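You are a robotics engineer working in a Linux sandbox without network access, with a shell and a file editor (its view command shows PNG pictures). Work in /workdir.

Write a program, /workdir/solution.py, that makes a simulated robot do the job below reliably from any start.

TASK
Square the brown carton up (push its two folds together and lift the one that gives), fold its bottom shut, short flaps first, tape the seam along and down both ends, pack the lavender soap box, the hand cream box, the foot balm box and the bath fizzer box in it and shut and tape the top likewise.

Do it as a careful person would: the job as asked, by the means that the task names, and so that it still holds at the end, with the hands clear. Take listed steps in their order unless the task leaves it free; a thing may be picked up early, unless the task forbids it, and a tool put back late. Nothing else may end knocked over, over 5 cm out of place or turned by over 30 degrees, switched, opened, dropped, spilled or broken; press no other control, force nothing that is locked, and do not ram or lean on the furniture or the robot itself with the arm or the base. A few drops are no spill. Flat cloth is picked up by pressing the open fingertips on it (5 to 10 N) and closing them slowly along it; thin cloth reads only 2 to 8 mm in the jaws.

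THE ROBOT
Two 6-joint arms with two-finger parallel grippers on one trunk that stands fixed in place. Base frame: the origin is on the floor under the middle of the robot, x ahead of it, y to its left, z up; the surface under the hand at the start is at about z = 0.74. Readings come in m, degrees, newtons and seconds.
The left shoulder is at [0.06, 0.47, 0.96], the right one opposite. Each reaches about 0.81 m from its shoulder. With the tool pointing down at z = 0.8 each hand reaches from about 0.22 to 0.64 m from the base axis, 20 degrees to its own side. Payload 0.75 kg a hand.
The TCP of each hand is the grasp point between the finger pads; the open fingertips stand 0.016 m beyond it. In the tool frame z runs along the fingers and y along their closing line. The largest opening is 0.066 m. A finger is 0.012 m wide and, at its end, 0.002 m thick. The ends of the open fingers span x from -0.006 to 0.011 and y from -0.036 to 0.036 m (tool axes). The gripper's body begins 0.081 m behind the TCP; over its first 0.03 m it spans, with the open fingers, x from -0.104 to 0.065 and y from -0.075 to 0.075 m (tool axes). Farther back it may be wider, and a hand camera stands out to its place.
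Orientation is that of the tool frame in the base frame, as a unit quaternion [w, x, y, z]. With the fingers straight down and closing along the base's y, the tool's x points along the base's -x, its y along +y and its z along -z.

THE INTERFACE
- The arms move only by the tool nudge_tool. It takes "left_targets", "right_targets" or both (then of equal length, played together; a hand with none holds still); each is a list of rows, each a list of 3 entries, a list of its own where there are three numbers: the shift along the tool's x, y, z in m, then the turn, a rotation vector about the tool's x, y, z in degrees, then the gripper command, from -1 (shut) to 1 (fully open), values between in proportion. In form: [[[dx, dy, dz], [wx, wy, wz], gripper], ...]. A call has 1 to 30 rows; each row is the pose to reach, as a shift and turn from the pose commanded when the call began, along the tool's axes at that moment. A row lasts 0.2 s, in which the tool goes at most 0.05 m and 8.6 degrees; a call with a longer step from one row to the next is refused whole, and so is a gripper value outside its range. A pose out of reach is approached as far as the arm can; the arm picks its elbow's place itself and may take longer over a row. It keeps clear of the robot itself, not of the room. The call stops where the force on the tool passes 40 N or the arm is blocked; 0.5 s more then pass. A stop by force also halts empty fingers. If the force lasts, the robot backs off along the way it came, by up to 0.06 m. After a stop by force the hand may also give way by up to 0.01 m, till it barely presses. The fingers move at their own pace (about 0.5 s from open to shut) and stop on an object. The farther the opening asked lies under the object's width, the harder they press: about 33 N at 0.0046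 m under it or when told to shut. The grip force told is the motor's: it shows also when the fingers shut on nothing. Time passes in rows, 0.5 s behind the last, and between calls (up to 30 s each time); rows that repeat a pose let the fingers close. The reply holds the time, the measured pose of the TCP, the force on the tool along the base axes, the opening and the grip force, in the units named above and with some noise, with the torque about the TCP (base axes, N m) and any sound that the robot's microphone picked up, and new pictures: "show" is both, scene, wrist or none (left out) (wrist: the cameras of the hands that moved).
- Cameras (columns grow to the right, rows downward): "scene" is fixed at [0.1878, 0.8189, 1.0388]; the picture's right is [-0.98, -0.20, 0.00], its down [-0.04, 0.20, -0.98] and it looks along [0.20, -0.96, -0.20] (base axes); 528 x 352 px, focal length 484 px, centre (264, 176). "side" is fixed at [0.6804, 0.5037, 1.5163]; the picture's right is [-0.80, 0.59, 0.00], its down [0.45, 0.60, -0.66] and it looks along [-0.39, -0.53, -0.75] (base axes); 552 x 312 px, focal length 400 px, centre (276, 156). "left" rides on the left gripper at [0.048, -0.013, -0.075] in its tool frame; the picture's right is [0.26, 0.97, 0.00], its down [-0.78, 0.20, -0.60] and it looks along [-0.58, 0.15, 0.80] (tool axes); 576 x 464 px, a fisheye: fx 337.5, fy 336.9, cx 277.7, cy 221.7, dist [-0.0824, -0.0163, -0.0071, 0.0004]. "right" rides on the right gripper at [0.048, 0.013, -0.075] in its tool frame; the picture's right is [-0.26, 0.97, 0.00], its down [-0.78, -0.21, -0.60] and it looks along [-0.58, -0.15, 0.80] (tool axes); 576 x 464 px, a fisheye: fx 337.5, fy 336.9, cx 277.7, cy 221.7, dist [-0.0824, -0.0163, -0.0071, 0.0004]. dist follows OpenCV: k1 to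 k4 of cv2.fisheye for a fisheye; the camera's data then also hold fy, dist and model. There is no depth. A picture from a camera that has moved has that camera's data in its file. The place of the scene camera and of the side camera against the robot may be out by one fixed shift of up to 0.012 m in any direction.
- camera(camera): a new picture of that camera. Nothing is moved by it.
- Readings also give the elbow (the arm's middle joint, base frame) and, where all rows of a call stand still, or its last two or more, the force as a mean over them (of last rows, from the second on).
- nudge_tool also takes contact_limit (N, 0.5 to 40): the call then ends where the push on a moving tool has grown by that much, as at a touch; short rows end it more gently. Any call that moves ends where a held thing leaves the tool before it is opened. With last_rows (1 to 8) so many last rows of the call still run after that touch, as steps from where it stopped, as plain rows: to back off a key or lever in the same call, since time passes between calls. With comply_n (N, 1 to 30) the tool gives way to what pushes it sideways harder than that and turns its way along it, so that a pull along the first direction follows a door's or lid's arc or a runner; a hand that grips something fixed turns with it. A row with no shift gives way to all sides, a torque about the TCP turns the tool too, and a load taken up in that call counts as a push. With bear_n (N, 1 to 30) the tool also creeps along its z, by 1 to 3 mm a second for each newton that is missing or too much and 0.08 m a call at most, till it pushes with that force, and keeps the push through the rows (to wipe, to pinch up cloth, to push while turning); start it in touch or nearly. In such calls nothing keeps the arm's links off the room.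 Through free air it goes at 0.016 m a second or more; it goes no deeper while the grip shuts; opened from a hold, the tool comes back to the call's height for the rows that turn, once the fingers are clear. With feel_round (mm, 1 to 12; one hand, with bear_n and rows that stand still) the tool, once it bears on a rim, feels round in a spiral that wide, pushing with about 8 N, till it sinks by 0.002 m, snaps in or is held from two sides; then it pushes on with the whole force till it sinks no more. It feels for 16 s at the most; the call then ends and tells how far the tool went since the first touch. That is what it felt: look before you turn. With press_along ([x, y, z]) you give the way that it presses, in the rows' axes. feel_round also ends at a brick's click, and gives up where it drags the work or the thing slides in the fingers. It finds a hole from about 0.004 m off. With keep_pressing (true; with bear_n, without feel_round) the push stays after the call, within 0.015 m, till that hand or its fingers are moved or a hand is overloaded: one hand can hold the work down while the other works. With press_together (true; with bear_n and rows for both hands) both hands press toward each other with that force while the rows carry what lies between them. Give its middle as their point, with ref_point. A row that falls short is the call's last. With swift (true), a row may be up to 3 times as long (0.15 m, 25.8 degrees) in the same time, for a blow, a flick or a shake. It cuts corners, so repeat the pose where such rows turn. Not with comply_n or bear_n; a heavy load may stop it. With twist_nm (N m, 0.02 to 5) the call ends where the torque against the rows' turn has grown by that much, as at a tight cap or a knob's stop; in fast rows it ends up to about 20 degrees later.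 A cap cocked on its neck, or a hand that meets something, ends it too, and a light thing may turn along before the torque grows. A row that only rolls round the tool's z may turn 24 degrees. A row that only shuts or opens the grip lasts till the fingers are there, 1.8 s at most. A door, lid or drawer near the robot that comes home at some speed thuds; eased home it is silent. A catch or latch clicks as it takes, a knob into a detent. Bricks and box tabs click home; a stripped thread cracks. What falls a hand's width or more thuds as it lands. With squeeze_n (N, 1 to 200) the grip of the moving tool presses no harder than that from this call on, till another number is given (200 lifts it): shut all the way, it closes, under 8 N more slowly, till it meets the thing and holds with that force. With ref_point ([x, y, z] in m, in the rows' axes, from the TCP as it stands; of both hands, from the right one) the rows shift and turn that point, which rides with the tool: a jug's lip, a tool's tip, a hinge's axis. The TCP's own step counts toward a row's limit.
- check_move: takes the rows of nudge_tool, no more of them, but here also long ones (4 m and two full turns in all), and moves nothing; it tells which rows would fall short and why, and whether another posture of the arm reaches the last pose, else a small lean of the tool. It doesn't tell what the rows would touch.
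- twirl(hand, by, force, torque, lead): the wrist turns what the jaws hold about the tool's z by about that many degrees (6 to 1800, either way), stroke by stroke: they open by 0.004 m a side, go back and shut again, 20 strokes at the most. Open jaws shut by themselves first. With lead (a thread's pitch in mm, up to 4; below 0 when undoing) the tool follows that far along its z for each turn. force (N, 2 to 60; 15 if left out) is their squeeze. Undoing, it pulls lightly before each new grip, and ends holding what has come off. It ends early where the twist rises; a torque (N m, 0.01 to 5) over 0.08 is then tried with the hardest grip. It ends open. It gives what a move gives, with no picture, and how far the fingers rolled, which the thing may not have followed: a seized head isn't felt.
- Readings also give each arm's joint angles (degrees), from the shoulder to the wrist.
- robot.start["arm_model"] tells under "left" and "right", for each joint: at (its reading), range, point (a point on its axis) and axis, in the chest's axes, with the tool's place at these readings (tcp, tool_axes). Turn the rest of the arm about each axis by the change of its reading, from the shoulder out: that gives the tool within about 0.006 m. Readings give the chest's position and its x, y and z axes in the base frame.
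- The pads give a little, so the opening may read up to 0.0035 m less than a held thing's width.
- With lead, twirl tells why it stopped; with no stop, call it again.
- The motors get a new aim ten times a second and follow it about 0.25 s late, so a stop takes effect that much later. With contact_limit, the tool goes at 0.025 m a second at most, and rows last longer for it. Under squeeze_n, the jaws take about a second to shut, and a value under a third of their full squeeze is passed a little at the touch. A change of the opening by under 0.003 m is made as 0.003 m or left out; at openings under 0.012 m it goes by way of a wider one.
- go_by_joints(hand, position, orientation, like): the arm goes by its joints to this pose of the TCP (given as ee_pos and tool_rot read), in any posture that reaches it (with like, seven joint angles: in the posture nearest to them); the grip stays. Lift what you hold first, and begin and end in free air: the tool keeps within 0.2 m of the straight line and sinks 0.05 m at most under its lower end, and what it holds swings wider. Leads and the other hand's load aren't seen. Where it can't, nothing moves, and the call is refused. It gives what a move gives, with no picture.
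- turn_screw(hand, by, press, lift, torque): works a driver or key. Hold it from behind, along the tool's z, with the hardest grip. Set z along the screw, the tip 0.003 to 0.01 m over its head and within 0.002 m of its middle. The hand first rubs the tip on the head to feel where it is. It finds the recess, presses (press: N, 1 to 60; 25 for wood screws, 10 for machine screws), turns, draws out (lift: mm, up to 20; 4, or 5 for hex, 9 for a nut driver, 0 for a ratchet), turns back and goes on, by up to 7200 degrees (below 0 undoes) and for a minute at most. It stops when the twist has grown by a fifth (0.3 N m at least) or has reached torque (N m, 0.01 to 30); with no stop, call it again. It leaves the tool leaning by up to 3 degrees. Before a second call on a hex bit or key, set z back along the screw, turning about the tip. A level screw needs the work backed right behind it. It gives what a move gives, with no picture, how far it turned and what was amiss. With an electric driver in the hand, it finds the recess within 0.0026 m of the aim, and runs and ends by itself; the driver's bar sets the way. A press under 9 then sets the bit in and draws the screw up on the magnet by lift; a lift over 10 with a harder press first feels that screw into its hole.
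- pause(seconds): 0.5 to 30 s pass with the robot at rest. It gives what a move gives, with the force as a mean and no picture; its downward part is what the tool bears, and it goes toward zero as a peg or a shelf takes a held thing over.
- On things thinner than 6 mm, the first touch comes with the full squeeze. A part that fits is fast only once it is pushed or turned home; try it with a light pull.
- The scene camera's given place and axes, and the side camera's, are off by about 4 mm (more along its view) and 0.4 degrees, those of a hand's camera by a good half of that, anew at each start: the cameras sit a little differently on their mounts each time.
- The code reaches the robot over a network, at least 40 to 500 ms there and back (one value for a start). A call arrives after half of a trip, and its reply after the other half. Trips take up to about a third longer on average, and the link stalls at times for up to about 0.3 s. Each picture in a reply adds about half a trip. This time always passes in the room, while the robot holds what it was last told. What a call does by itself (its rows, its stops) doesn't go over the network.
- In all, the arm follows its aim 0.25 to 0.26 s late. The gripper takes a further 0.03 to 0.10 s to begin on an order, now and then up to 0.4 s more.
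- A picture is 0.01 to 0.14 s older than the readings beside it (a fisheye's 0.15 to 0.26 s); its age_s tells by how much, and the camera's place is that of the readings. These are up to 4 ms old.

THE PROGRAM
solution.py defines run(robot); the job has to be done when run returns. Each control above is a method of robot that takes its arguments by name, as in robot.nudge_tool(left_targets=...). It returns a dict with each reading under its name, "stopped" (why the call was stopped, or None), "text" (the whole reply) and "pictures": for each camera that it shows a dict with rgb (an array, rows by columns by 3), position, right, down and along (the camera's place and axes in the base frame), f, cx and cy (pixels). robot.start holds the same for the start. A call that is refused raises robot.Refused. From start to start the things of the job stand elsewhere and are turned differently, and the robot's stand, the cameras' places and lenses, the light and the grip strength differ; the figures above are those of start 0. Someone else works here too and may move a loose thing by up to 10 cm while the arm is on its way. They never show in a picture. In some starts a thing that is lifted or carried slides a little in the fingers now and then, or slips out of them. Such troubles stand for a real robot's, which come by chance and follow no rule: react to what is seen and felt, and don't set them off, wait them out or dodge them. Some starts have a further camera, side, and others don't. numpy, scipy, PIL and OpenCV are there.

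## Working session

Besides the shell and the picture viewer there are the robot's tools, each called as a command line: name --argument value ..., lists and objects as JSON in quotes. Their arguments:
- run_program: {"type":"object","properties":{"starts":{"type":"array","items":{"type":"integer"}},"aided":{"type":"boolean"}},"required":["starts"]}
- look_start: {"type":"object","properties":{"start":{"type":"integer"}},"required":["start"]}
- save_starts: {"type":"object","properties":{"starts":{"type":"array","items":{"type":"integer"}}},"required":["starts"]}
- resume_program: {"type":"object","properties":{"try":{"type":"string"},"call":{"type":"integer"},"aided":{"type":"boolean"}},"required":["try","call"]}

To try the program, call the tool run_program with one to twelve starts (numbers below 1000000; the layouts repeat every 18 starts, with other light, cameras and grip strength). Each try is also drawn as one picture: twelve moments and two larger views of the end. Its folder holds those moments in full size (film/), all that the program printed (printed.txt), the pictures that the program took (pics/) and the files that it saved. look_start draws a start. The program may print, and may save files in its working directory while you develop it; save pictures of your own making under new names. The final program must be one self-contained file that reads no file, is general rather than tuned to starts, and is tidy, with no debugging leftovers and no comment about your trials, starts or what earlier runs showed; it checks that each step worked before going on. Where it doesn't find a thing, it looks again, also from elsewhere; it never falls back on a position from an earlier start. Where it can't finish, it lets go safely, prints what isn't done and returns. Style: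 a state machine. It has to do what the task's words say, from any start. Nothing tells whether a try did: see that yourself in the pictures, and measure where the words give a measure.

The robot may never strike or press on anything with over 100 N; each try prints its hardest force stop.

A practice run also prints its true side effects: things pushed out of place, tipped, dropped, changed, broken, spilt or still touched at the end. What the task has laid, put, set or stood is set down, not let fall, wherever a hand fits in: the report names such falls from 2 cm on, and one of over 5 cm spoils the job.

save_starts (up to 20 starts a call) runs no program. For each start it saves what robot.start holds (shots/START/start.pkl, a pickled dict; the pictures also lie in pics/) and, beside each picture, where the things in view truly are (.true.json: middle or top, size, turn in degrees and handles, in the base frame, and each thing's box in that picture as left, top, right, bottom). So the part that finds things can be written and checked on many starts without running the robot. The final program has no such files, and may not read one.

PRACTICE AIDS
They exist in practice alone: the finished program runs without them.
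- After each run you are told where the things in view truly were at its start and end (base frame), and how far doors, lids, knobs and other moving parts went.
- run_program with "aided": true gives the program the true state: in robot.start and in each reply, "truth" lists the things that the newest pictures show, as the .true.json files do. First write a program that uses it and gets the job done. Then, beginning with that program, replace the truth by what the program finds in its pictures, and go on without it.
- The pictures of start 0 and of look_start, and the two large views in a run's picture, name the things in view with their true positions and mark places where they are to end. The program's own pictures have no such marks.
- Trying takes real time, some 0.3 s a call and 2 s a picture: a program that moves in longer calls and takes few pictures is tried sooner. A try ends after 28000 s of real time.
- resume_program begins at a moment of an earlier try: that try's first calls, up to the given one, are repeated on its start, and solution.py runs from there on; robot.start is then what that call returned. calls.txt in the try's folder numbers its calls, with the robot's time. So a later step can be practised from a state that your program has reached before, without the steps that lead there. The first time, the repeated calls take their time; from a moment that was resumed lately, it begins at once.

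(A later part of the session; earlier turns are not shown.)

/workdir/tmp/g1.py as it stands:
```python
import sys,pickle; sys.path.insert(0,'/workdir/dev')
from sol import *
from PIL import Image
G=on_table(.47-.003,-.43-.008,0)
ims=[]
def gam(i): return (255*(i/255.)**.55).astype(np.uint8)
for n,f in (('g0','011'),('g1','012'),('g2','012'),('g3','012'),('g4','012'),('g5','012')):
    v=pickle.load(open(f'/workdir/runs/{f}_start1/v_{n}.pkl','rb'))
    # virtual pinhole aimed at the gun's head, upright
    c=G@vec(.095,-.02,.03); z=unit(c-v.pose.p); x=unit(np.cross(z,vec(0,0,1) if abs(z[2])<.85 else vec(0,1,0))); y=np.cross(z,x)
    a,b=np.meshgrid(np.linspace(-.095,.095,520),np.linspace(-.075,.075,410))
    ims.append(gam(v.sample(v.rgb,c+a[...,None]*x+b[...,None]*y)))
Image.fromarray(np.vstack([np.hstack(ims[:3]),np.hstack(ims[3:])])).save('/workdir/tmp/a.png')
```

```bash
cd /workdir; for s in 1 14; do echo "=== $s"; sed -n '/SNAP drops/,$p' runs/101_start$s/log.txt | grep -v "^#\|^  File\|^    [a-zJ^r~]\|^$" | cut -c1-175 | head -60; done; tail -30 runs/101_start1/log.txt | cut -c1-200
```

```text
=== 1
SNAP drops call 96 t 212.5
   -> take_gun 96
   ! 104 stopped in row 7 (right hand): the held thing left the tool; the commanded pose is now the measured one
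   TROUBLE the hands were stopped: stopped in row 7 (right hand): the held thing left the tool; the commanded pose is now the measured one ['take_gun', 'move', 'expect']
.shifted(0, 0, 0.15), speed=0.05, hold=2)
sol.Trouble: the hands were stopped: stopped in row 7 (right hand): the held thing left the tool; the commanded pose is now the measured one
=== 14
SNAP drops call 86 t 209.5
   -> take_gun 86
   DROP at [ 0.552 -0.31   1.164] share 0.76 gun axes z [-0.91  0.37  0.2 ]
   ! 98 heard: thud
   GUN#102 dropped STALE [0.355, -0.647, 0.769] yaw -5.0 tilt 0 h [0.26, -0.656, 0.769]
   spot#112 3 views share -0.04 up [ 0.31 -0.18 -0.93] yaw -162 err c [  2.  -5. -10.] h [ -2.  -9. -35.] | true [0.506, -0.089, 0.77] 178.0 1
   spot#121 6 views share 0.76 up [0.   0.03 1.  ] yaw 178 err c [-0. -4. -1.] h [-1. -4. -1.] | true [0.506, -0.089, 0.77] 178.0 1
   -> right_gun 121
   -> draw_gun 121
   spot#141 3 views share 0.46 up [-0.04 -0.01  1.  ] yaw 170 err c [-10.  -0.  -7.] h [-11.  -1.  -1.] | true [0.501, -0.265, 0.77] 171.0 1
   spot#150 6 views share 0.45 up [-0.04 -0.01  1.  ] yaw 170 err c [-9. -1. -6.] h [-9. -1. -1.] | true [0.501, -0.265, 0.77] 171.0 1
   spot#159 6 views share 0.64 up [0.   0.01 1.  ] yaw 171 err c [-2. -3. -1.] h [-3. -3. -1.] | true [0.501, -0.265, 0.77] 171.0 1
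   -> take_gun 159
   ! 167 stopped in row 15 (right hand): the held thing left the tool; the commanded pose is now the measured one
   TROUBLE the hands were stopped: stopped in row 15 (right hand): the held thing left the tool; the commanded pose is now the measured one ['restore_gun', 'take_gun', 'move',
shifted(0, 0, 0.15), speed=0.05, hold=2)
sol.Trouble: the hands were stopped: stopped in row 15 (right hand): the held thing left the tool; the commanded pose is now the measured one
>> survey
>> calibrate
>> take stock
SNAP drops call 96 t 212.5
   -> take_gun 96
   ! 104 stopped in row 7 (right hand): the held thing left the tool; the commanded pose is now the measured one
   TROUBLE the hands were stopped: stopped in row 7 (right hand): the held thing left the tool; the commanded pose is now the measured one ['take_gun', 'move', 'expect']
#104 t=227.8  l e[-0.1  0.2 -0.2] 0.4° F[-1.4 -0.2 -0.8] w66.0 r e[ 3.8 -2.2  7.5] 1.3° F[0.7 0.3 0.4] w0.0
.shifted(0, 0, 0.15), speed=0.05, hold=2)
    ~~~~~~~~~^^^^^^^^^^^^^^^^^^^^^^^^^^^^^^^^^^^^^^^^^^^^^^^^^^^^^
  File "/workdir/dev/sol.py", line 405, in move
    expect(not stopped, f"the hands were stopped: {stopped}")
    ~~~~~~^^^^^^^^^^^^^^^^^^^^^^^^^^^^^^^^^^^^^^^^^^^^^^^^^^^
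  File "/workdir/dev/sol.py", line 26, in expect
    raise Trouble(otherwise)
sol.Trouble: the hands were stopped: stopped in row 7 (right hand): the held thing left the tool; the commanded pose is now the measured one
```

```bash
cd /workdir; cat dev/g2.py; wc -l src/*.py
```

```text
"""deliberate gun drops early in the job"""
from lab import *
import g1, cfg, traceback
def gun_log(J,tag):
    for c in ('scene','side'):
        if c in J.cams: pic(J,c,c)
    t=J.robot.truth['tape gun']; log('   GUN#%d'%J.robot.n,tag,'' if 'tape gun' in J.robot.fresh else 'STALE',t['centre'],'yaw',t['yaw'],'tilt',t.get('tilt'),'h',t['handles'][0])
def install(J):
    import sol
    sg=sol.spot_gun
    def spot(views,around):
        p,s=sg(views,around); t=J.robot.truth['tape gun']; n=J.robot.n
        pickle.dump((views,around,t,J.carton),open('gun_%03d.pkl'%n,'wb'))
        log('   spot#%d'%n,len(views),'views share %.2f'%s,'up',np.round(p.R[2],2),'yaw %.0f'%p.yaw,'err c',np.round(1e3*(p@vec(0,0,.029)-t['centre'])),'h',np.round(1e3*(p@vec(-.093,-.018,.029)-t['handles'][0])),'| true',t['centre'],t['yaw'],t.get('tilt'))
        return p,s
    sol.spot_gun=spot
    for name in ('draw_gun','right_gun','take_gun','put_back'):
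        def mk(name,f):
            def g(s,*a):
                log('   ->',name,J.robot.n); r=f(s,*a); st(J,name); return r
            return g
        setattr(Workbench,name,mk(name,getattr(Workbench,name)))
def drop(J,rim,share):
    arm=J.right; goal=best_track(arm,taping_plan(rim)[0][2],-.5)[0]; way=[arm.q]+J.space('right').route(goal)
    fine=np.vstack([np.linspace(a,b,2+int(np.abs(b-a).max()/4))[1:] for a,b in zip(way,way[1:])]); k=max(1,int(share*len(fine)))
    J.swing('right',list(fine[:k:2])); log('   DROP at',np.round(arm.pose.p,3),'share',share,'gun axes z',np.round((arm.pose@GUN_HOLD.inv()).R[2],2))
    J.grip('right',OPEN,4); J.wait(1.5); J.grip('right',SHUT,4); gun_log(J,'dropped')
def run(robot):
    J,label=begin(robot); g1.J=J; J.robot.verbose=True; J.cams=getattr(J,'cams',None) or list(robot.start['pictures'])
    def init(s,*a):
        Exception.__init__(s,*a); log('   TROUBLE',*a,[f.name for f in traceback.extract_stack() if 'sol.py' in f.filename][-5:]); st(J)
    Trouble.__init__=init
    if not label:
        state='survey'
        while state!='clear_tray': state=J.step(state)
        J.park('left'); snap(J,'drops')
    install(J); rng=np.random.default_rng(int(J.gun.p[0]*1e4)+getattr(cfg,'SEED',0))
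    for k in range(getattr(cfg,'DROPS',3)):
        try:
            J.take_gun(); drop(J,standing(moved(BOTTOM_PLACE,0,-.1,0),ON_FLAPS),round(rng.uniform(.4,1),2))
            J.empty_hand('right'); J.restore_gun(); gun_log(J,'restored')
        except Exception:
            log(traceback.format_exc()[-500:]); break
   187 src/10_geometry.py
   266 src/20_motion.py
   169 src/25_space.py
   220 src/30_camera.py
    99 src/40_flat.py
    42 src/45_table.py
    93 src/50_views.py
   123 src/60_carton.py
   181 src/61_touches.py
   117 src/62_boxes.py
   342 src/65_gun.py
   445 src/70_bench.py
   531 src/80_job.py
  2815 total
```

```bash
cd /workdir; for s in 6 3; do echo "=== $s"; sed -n '/SNAP drops/,$p' runs/101_start$s/log.txt | grep -v "^#\|^  File\|^    [a-zJ^r~]\|^$" | cut -c1-175 | head -70; done
```

```text
=== 6
SNAP drops call 103 t 209.3
   -> take_gun 103
   DROP at [ 0.53  -0.309  1.139] share 0.7 gun axes z [-0.85  0.41  0.34]
   ! 115 heard: thud
   GUN#119 dropped  [0.531, -0.233, 0.767] yaw -81.0 tilt 175 h [0.534, -0.138, 0.761]
   spot#129 3 views share 0.25 up [ 0.05  0.01 -1.  ] yaw -81 err c [-5. -5.  2.] h [-3. -6.  3.] | true [0.533, -0.231, 0.767] -80.0 176
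   spot#138 6 views share 0.47 up [ 0.06  0.05 -1.  ] yaw -81 err c [-5. -6. -1.] h [-1. -6. -1.] | true [0.536, -0.23, 0.767] -80.0 175
   spot#147 6 views share 0.59 up [ 0.07  0.06 -1.  ] yaw -81 err c [-5. -5. -0.] h [-1. -6. -2.] | true [0.538, -0.23, 0.767] -79.0 175
   -> right_gun 147
   -> draw_gun 147
   spot#166 3 views share 0.59 up [ 0.   -0.02 -1.  ] yaw -81 err c [-7. -5. -1.] h [-5. -5. -0.] | true [0.482, -0.394, 0.769] -80.0 180
   -> right_gun 166
   -> draw_gun 166
   spot#185 3 views share 0.75 up [ 0.04  0.05 -1.  ] yaw -81 err c [-9. -5. -1.] h [-6. -5.  0.] | true [0.457, -0.485, 0.767] -80.0 176
   -> right_gun 185
   spot#206 3 views share 0.79 up [-0.01 -0.01  1.  ] yaw -0 err c [-6. -1. -0.] h [-5. -1.  1.] | true [0.475, -0.458, 0.769] 0.0 0
   -> take_gun 206
   -> put_back 216
   spot#231 3 views share 0.83 up [-0.02 -0.02  1.  ] yaw -4 err c [-6. -1. -1.] h [-5. -1.  1.] | true [0.526, -0.464, 0.769] -4.0 0
   GUN#233 restored  [0.526, -0.464, 0.769] yaw -4.0 tilt 0 h [0.431, -0.475, 0.769]
   -> take_gun 233
   DROP at [ 0.524 -0.328  1.136] share 0.67 gun axes z [-0.8   0.42  0.43]
   ! 247 heard: thud
   GUN#251 dropped  [0.601, -0.207, 0.767] yaw -61.0 tilt 174 h [0.572, -0.117, 0.761]
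   spot#261 3 views share 0.57 up [ 0.04  0.04 -1.  ] yaw -62 err c [-5. -7. -2.] h [-4. -6. -1.] | true [0.602, -0.205, 0.767] -62.0 176
   -> right_gun 261
   -> draw_gun 261
   TROUBLE the tape gun is out of reach ['restore_gun', 'draw_gun', 'expect']
>',name,J.robot.n); r=f(s,*a); st(J,name); return r
                                   ~^^^^^^
sol.Trouble: the tape gun is out of reach
=== 3
SNAP drops call 81 t 173.6
   -> take_gun 81
   DROP at [ 0.529 -0.298  1.021] share 0.8 gun axes z [-0.87  0.4   0.3 ]
   ! 93 heard: thud
   GUN#97 dropped  [0.65, -0.246, 0.767] yaw -79.0 tilt 176 h [0.649, -0.151, 0.761]
   spot#107 3 views share 0.00 up [ 0.05  0.07 -1.  ] yaw -79 err c [-5.  4.  4.] h [-5.  4.  4.] | true [0.653, -0.244, 0.767] -79.0 176
   spot#116 6 views share 0.61 up [ 0.06  0.06 -1.  ] yaw -80 err c [-3.  3. -0.] h [-2.  2. -1.] | true [0.656, -0.242, 0.767] -80.0 176
   -> right_gun 116
   -> draw_gun 116
   spot#138 3 views share 0.67 up [-0.02 -0.   -1.  ] yaw -84 err c [-2.  4.  2.] h [-3.  4.  3.] | true [0.547, -0.374, 0.769] -85.0 180
   -> right_gun 138
   -> draw_gun 138
   spot#157 3 views share 0.75 up [-0.    0.03 -1.  ] yaw -85 err c [-3.  3. -1.] h [-2.  3. -1.] | true [0.449, -0.492, 0.769] -85.0 180
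   -> right_gun 157
   spot#178 3 views share 0.73 up [ 0.01 -0.    1.  ] yaw 1 err c [1. 6. 0.] h [ 1.  5. -1.] | true [0.474, -0.461, 0.769] 0.0 0
   -> take_gun 178
   -> put_back 191
   spot#206 3 views share 0.73 up [ 0.01 -0.01  1.  ] yaw 6 err c [0. 6. 1.] h [2. 4. 0.] | true [0.445, -0.503, 0.769] 6.0 0
   GUN#208 restored  [0.445, -0.503, 0.769] yaw 6.0 tilt 0 h [0.353, -0.529, 0.769]
   -> take_gun 208
   DROP at [ 0.534 -0.274  1.036] share 0.88 gun axes z [-0.92  0.34  0.2 ]
   GUN#224 dropped  [0.6, -0.16, 0.788] yaw -101.0 tilt 79 h [0.615, -0.07, 0.761]
   spot#234 3 views share 0.41 up [0.12 0.98 0.17] yaw -101 err c [-2.  4. -0.] h [-3.  4. -2.] | true [0.6, -0.16, 0.788] -101.0 79
   spot#243 6 views share 0.65 up [0.11 0.98 0.17] yaw -101 err c [-2.  5.  1.] h [-4.  4. -0.] | true [0.6, -0.16, 0.788] -101.0 79
   -> right_gun 243
   -> draw_gun 243
   spot#266 3 views share 0.66 up [ 0.01 -0.02  1.  ] yaw -99 err c [-3.  5. -1.] h [-4.  5. -2.] | true [0.654, -0.17, 0.769] -99.0 0
   -> right_gun 266
   -> draw_gun 266
   spot#286 3 views share 0.78 up [0.01 0.   1.  ] yaw -101 err c [-1.  4. -0.] h [-2.  4. -1.] | true [0.568, -0.309, 0.769] -101.0 0
   -> right_gun 286
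   -> draw_gun 286
   spot#304 3 views share 0.74 up [ 0.   -0.02  1.  ] yaw -106 err c [0. 3. 1.] h [-2.  3.  1.] | true [0.482, -0.447, 0.769] -107.0 0
   -> take_gun 304
   -> put_back 313
   spot#328 3 views share 0.84 up [ 0.   -0.01  1.  ] yaw 6 err c [0. 6. 1.] h [2. 5. 1.] | true [0.445, -0.503, 0.769] 6.0 0
   GUN#330 restored  [0.445, -0.503, 0.769] yaw 6.0 tilt 0 h [0.353, -0.529, 0.769]
   -> take_gun 330
   DROP at [ 0.514 -0.341  0.995] share 0.67 gun axes z [-0.77  0.43  0.47]
   GUN#347 dropped  [0.673, -0.145, 0.767] yaw -82.0 tilt 176 h [0.677, -0.05, 0.761]
   spot#357 3 views share 0.39 up [ 0.03  0.12 -0.99] yaw -83 err c [-3.  4. -3.] h [-1.  3. -2.] | true [0.673, -0.145, 0.767] -82.0 176
   spot#366 6 views share 0.50 up [ 0.07  0.05 -1.  ] yaw -83 err c [-4.  5.  0.] h [-2.  5. -1.] | true [0.673, -0.145, 0.767] -82.0 176
   spot#375 6 views share 0.55 up [ 0.07  0.03 -1.  ] yaw -83 err c [-4.  6.  0.] h [-2.  5. -1.] | true [0.673, -0.145, 0.767] -82.0 176
   -> right_gun 375
   -> draw_gun 375
   spot#395 3 views share 0.67 up [-0.01 -0.02 -1.  ] yaw -83 err c [-3.  4.  1.] h [-2.  4.  3.] | true [0.579, -0.293, 0.769] -83.0 180
   -> right_gun 395
   -> draw_gun 395
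   spot#413 3 views share 0.32 up [ 0.18 -0.79 -0.59] yaw -89 err c [-4.  6.  5.] h [-1.  5.  3.] | true [0.485, -0.439, 0.769] -84.0 180
   spot#422 6 views share 0.66 up [-0.01 -0.01 -1.  ] yaw -84 err c [-3.  4.  1.] h [-2.  3.  2.] | true [0.485, -0.439, 0.769] -84.0 180
   -> right_gun 422
   -> draw_gun 422
   spot#442 3 views share 0.72 up [-0.01  0.   -1.  ] yaw -85 err c [-2.  2.  1.] h [-1.  3.  2.] | true [0.451, -0.492, 0.769] -85.0 180
   -> right_gun 442
   ! 449 stopped in row 10 (right hand): the held thing left the tool; the commanded pose is now the measured one
   TROUBLE the hands were stopped: stopped in row 10 (right hand): the held thing left the tool; the commanded pose is now the measured one ['restore_gun', 'right_gun', 'move'
gun
sol.Trouble: the hands were stopped: stopped in row 10 (right hand): the held thing left the tool; the commanded pose is now the measured one
```

```bash
cd /workdir; cat src/65_gun.py | sed -n 1,215p
```

```text
# ------------------------------------------------------------ the tape gun
# Its frame lies on the table under its middle, x from the handle to the roller. It is taken by the handle from above;
# when lifted it swivels in the fingers till the handle's end meets the hand. Upright, its weight twists it a little.

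ROLL, ROLLER, ROLLER_RADIUS = vec(0.035, 0.008, 0.029), vec(0.1415, -0.0505, 0.029), 0.012
GUN_WEIGHT, GUN_MIDDLE, GUN_HANDLE, HANDLE_WIDTH = 4.5, vec(0.02, 0, 0.029), vec(-0.05, -0.018, 0.029), 0.022
GUN_PARTS = [((-0.154, -0.03, 0.01), (-0.03, -0.007, 0.048)), ((-0.02, -0.047, 0), (0.09, 0.063, 0.058)),
             ((0.09, -0.063, 0), (0.154, -0.025, 0.058))]
GUN_PLACE, GUN_PIVOT = on_table(0.44, -0.53, 0), vec(-0.008, -0.018, 0)
SEAM, WALL_END = BOARD + ROLLER_RADIUS, -0.037
TOP_LEAN, EDGE_LEAN, WALL_LEAN, WALL_BANK, SWIVEL_SQUEEZE = 1, 82, 90, 15, 19


def gun_grasp(height):
    """The tool's pose in the gun's frame, with the fingertips so high over the table."""
    return placed(FINGERTIP, aim(0), (-0.046, -0.018, height))


def laid_flat(gun):
    """The nearest pose in which the gun lies on one of its sides."""
    return placed(ROLL, rot_z(gun.yaw) @ rot_x(180 * (gun.R[2, 2] < 0)), (*(gun @ ROLL)[:2], TABLE + ROLL[2]))


def righting(gun, roll, heading, way):
    """By the end of its handle, a gun that lies roll downward is stood on its roller, lifted, turned about and laid down.

    Returns the hand's path, and where the gun then lies."""
    before = on_table(*(gun @ GUN_PIVOT)[:2], gun.yaw)
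    after, turn = on_table(*before.p[:2], heading), way * (way * (heading - gun.yaw + 180) % 360)
    arc = ((-0.13, 0.1, 0), (-0.13, 0.014, 0), (-0.1, 0.16, 15), (-0.01, 0.28, 30), (0, 0.34, 35))
    return ([before @ placed(FINGERTIP, aim(0, 0, roll), (x, 0, z)) for x, z, _ in arc]
            + [before @ placed(FINGERTIP, aim(angle, 0, roll), (0, 0, 0.34)) for angle in np.linspace(0, turn, 7)[1:]]
            + [after @ placed(FINGERTIP, aim(0, tilt, roll + 180), (x, 0, z)) for x, z, tilt in arc[::-1]]), after @ Pose(-GUN_PIVOT)


def gun_hold(height):
    """The tool's pose in the frame of the gun once that has swivelled."""
    pivot = vec(0.003, 0, 0.008)
    return gun_grasp(height) @ Pose(pivot, rot_y(-32 - 600 * height)) @ Pose(-pivot)


def drum(x, y, radius, low, high):
    return np.array([(x + radius * c, y + radius * s, z) for c, s in map(cos_sin, range(0, 360, 15)) for z in (low, high)])


GUN_GRASP, GUN_HOLD = gun_grasp(0.014), gun_hold(0.012)
GUN_POINTS = np.vstack([block_points(*part, 0.03) for part in GUN_PARTS])
GUN_LOAD = GUN_HOLD.inv() @ GUN_POINTS
GUN_SHAPE = [np.array([(x, -0.018 + sy * y, 0.0295 + sz * z) for x in (-0.1535, -0.033)
                       for y, z in ((0.011, 0.0125), (0.007, 0.0165)) for sy in (-1, 1) for sz in (-1, 1)]),
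             drum(0.035, 0.008, 0.054, 0.005, 0.055), drum(0.14, -0.052, ROLLER_RADIUS, 0.005, 0.053)]
HANDLE_LINE = np.linspace((-0.145, -0.018, 0.029), (-0.04, -0.018, 0.029), 12)
HEAD_POINTS = np.vstack([drum(0.035, 0.008, 0.046, 0.015, 0.045)[::3], drum(0.132, -0.048, 0.004, 0.015, 0.045)[::13]])
RESTS = {0: (0, 20), 180: (0, 20), 90: (-6, 15), -90: (-21, 0, 20, 45), -130: (-15, 5, 25), -50: (-15, 5, 25)}  # pitches by roll


def fit_gun(views, guess):
    """The gun's place on the table near a guess, and the share of its outline that fits."""
    x, share, count = fit_outline(views, is_not_mat, lambda x: [moved(guess, *x) @ part for part in GUN_SHAPE], vec(0.02, 0.02, 8))
    return moved(guess, *x), share * (count > 50)


def gun_guesses(views, around):
    """Poses near a point in which the gun would rest on the table and show a red handle and a yellow roll, the likeliest first."""
    step, half, margin = 0.008, 60, 24
    cells = np.stack([plan_grid(on_table(*around[:2], 0), half * step, step, z) for z in np.arange(25) * step])
    handle, head = (sum(view.sample(view.evidence(test), cells.reshape(-1, 2 * half + 1, 3)) for view in views).reshape(cells.shape[:3])
                    for test in (is_handle, is_gun))
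    middles = cells[0, margin:-margin, margin:-margin].reshape(-1, 3)

    def best_place(R):
        rest = Pose((0, 0, 0.004 - (np.vstack(GUN_SHAPE) @ R[2]).min()), R)
        scores = sum(np.mean([volume[min(k, 24), margin + j:j - margin, margin + i:i - margin]
                              for i, j, k in np.round(rest @ points / step).astype(int)], axis=0)
                     for volume, points in ((handle, HANDLE_LINE), (head, HEAD_POINTS)))
        return scores.max() / len(views), rest.shifted(middles[scores.argmax()])

    guesses = [max((best_place(rot_z(yaw) @ rot_y(pitch) @ rot_x(roll)) for yaw in range(0, 360, 8) for pitch in pitches), key=itemgetter(0))
               for roll, pitches in RESTS.items()]
    return sorted(guesses, key=itemgetter(0), reverse=True)


def spot_gun(views, around):
    """The gun's pose, however it lies, and the share of its outline that fits, which counts less if its handle hardly shows."""
    fits = []
    for score, guess in gun_guesses(views, around)[:4]:
        def varied(x):
            return guess @ Pose(x[:3], from_rotvec(x[3:]))

        x, share, _ = fit_outline(views, is_gun, lambda x: [varied(x) @ part for part in GUN_SHAPE], vec(0.01, 0.01, 0.01, 8, 6, 6))
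        red = sum(view.sample(view.evidence(is_handle), varied(x) @ HANDLE_LINE[None]).mean() for view in views)
        fits.append((share + score, varied(x), share * min(red / 1.5, 1)))
    return max(fits, key=itemgetter(0))[1:]


def measure_hold(view, tool):
    """How the gun sits in the hand, from the rim of its roll, which shows between the fingers; None if it does not."""
    tape = view.evidence(is_tape)
    band = np.array([[(-0.015, y, 0.055 + z) for y in np.linspace(-0.029, -0.017, 9)] for z in np.linspace(-0.002, 0.002, 8)])

    def contrast(hold):
        values = view.sample(tape, tool @ hold.inv() @ band)
        return values[:4].mean() - values[4:].mean()

    hold = max(map(gun_hold, np.arange(0.001, 0.022, 0.0004)), key=contrast)
    return hold if contrast(hold) > 0.5 else None


def gun_hand(rim, x, y, z, lean, bank=0, hold=GUN_HOLD):
    """The tool pose that sets the roller at x, y, z in the rim's frame, the gun leaning forward and banked by so much.

    It is set a little askew, so that pushing on it does not swivel it back in the fingers."""
    upright, skew = np.array([[1.0, 0, 0], [0, 0, 1], [0, -1, 0]]), 1 + 1.7 * max(cos_sin(lean)[1], 0)
    return rim @ placed(ROLLER, rot_x(bank) @ upright @ rot_z(90 + lean) @ rot_y(skew), (x, y, z)) @ hold


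def allowed_lean(rim, x, y, z, lean, bank=0):
    """As much of a lean as keeps the hand off the robot's stand."""
    while lean > 50 and STAND.distance(gun_hand(rim, x, y, z, lean, bank) @ HAND_BODY) < 0.015:
        lean -= 1
    return lean


class Stroke:
    """Leads the gun's roller along the seam through stations (x, y, z, lean, push along x, push along z)."""

    def __init__(self, rig, rim, hold, station):
        self.rig, self.arm, self.rim, self.hold = rig, rig.right, rim, hold
        self.station, self.aim = np.array(station, float), np.r_[station, 0, 0]
        self.side, self.droop, self.bank, self.extra = 0.0, 0.0, 0.0, np.zeros(3)
        self.weak = np.interp(self.arm.reply["right_gripper_force"], (22, 30), (1, 0))
        self.q = self.arm.solve(gun_hand(rim, *station[:4]), self.arm.q)
        self.width, self.joined, rig.heard = self.arm.width, False, ""

    def seat(self, droop):
        """The tool's pose in the gun's frame, and the roller in the tool's, where the gun has drooped by so many degrees."""
        hold = self.hold @ Pose(R=rot_z(-droop))
        return hold, hold.inv() @ ROLLER

    def posture(self, aim):
        """Joint angles that put the roller in place and, near a straight wrist, give up a little of the gun's bearing."""
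        hold, roller = self.seat(aim[6])
        wanted, last = gun_hand(self.rim, *aim[:4], aim[7], hold), self.q

        def misfit(q):
            tool = self.arm.place(q)
            return np.r_[(tool @ roller - wanted @ roller) / 0.0003, to_rotvec(wanted.R.T @ tool.R) / 3,
                         (q - last) / vec(30, 30, 30, 2.5, 30, 30)]

        self.q = least_squares(misfit, last).x
        return self.loaded(aim)

    def loaded(self, aim):
        """The present posture, overdriven for the gun's weight and push."""
        hold, roller = self.seat(aim[6])
        push = self.rim.R @ (vec(aim[4], 0, aim[5]) + self.extra)
        return self.q + self.arm.give(self.q, vec(0, 0, GUN_WEIGHT), hold.inv() @ GUN_MIDDLE) + self.arm.give(self.q, push, roller)

    def take_aim(self, station):
        """Make a station the present one. Returns the aim before it."""
        last, self.station = self.aim, np.array(station, float)
        self.aim = np.r_[self.station + (0, self.side, 0, 0, 0, 0), self.droop, self.bank]
        self.aim[3] = allowed_lean(self.rim, *self.aim[:4], self.bank)
        return last

    def follow(self, track):
        before = len(self.rig.heard)
        stopped = self.rig.play({"right": [(q, SHUT) for q in track + track[-1:]]})
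        for sound in re.findall("rip|snap", self.rig.heard[before:]):
            self.joined = sound == "rip"
        expect(not stopped, f"the tape gun was stopped: {stopped}")
        expect(self.arm.has_grip(), "the tape gun has slipped out of the fingers")
        self.width = min(self.width, self.arm.width)

    def run(self, *stations, speed=0.02):
        """Go through stations in one move."""
        track = []
        for station in stations:
            last = self.take_aim(station)
            step = np.abs(self.aim - last)
            count = max(np.linalg.norm(step[:3]) / speed / ROW_TIME, step[3] / 12 / ROW_TIME, step[4:].max() / 2, 1)
            track += [self.posture(aim) for aim in np.linspace(last, self.aim, 1 + int(np.ceil(count)))[1:]]
        self.follow(track)

    def lean_over(self, station):
        """Lean the gun far forward. The wrist passes through straight, so it goes by its joints; the arm keeps the roller in place."""
        last, track = self.take_aim(station), []
        hold, roller = self.seat(self.droop)
        goal = self.arm.solve(gun_hand(self.rim, *self.aim[:4], self.bank, hold), np.r_[self.q[:3], 70, -60, 60])
        expect(goal is not None, "the near end of the seam is out of reach")
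        for aim, q in zip(np.linspace(last, self.aim, 40)[1:], np.linspace(self.q, goal, 40)[1:]):
            fit = least_squares(lambda x: self.arm.place(np.r_[x, q[3:]]) @ roller - self.rim @ aim[:3], self.q[:3], gtol=1e-12)
            self.q = np.r_[fit.x, q[3:]]
            track.append(self.loaded(aim))
        self.follow(track)

    def error(self):
        """From where the roller would be in an unyielding grip to where it is aimed, in the rim's frame."""
        return self.aim[:3] - self.rim.inv() @ (self.arm.pose @ self.seat(self.aim[6])[1])

    def twist(self):
        """How far the handle forces the jaws apart, which it does from about 2 N across the gun."""
        return self.arm.width - self.width

    def trail(self):
        """With the gun upright in free air: how far the roller trails by the twist that has stayed."""
        return np.interp(self.twist(), (0.0001, 0.0003, 0.001), (0.007 * self.weak, 0.012, 0.018))

    def hears(self, sound):
        """Whether there was this sound since it was last asked for. Tape rips as it is laid, and snaps where it is cut."""
        heard, self.rig.heard = sound in self.rig.heard, self.rig.heard.replace(sound, "")
        return heard
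```

```bash
cd /workdir; grep -n "def " src/70_bench.py; sed -n '/def gun_at_hand/,/def take_gun/p' src/70_bench.py
```

```text
12:    def __init__(self, robot):
20:    def obstacles(self, *without):
31:    def clearance(self, points, *without):
34:    def ease(self, plan, *without, besides=()):
49:    def space(self, hand):
53:    def travel(self, hand, goal, alone=True):
70:    def go(self, hand, poses, opening=None, alone=True):
78:    def take_up(self, plan, openings):
90:    def park(self, hand):
93:    def rise(self, *hands, height=0.06):
97:    def work(self, touch, frame, *stages, **options):
106:    def inspect(self, hand, points, count=1):
118:    def sight(self, hand, name, count):
137:    def forget(self, name):
142:    def learn(self):
152:    def find_tray(self, views):
159:    def shift_tray(self, place):
163:    def find_boxes(self, views, names):
177:    def find_tray_and_boxes(self):
182:    def find_gun(self, views):
197:    def find_carton(self, skew=3.0, guesses=()):
217:    def eased(self, hand, frame, force):
222:    def gun_at_hand(self):
228:    def gun_is_home(self):
231:    def take_gun(self):
255:    def put_back(self, hand):
267:    def draw_gun(self):
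272:        def room(shift):
286:    def right_gun(self):
288:        def ease(option):
311:    def restore_gun(self):
324:    def slide(self, way, grips, force, *without, riders=()):
328:        def ease(hand, path):
361:    def slide_tray(self, goal):
378:    def pinch(self, hands, flaps, rims, bend=0):
398:    def squeeze(self, rims):
410:    def carton_room(self, rim):
415:    def carry_carton(self, goal):
426:    def place_carton(self, ease, best, turns=range(-20, 21, 5)):
428:        def worth(rim):
    def gun_at_hand(self):
        """Whether the tape gun lies roll upward, with room for the hand over its handle."""
        path = [self.gun @ GUN_GRASP.shifted(0, 0, height) for height in (0.15, 0)]
        return (self.gun.R[2, 2] > 0.999 and best_track(self.right, path, -0.5)
                and self.clearance(np.vstack([pose @ hand_points(OPEN) for pose in path]), "tape gun") > 0.003)

    def gun_is_home(self):
        return np.all(np.array(self.gun.gap(self.gun_home or self.gun)) < (0.035, 20))

    def take_gun(self):
```

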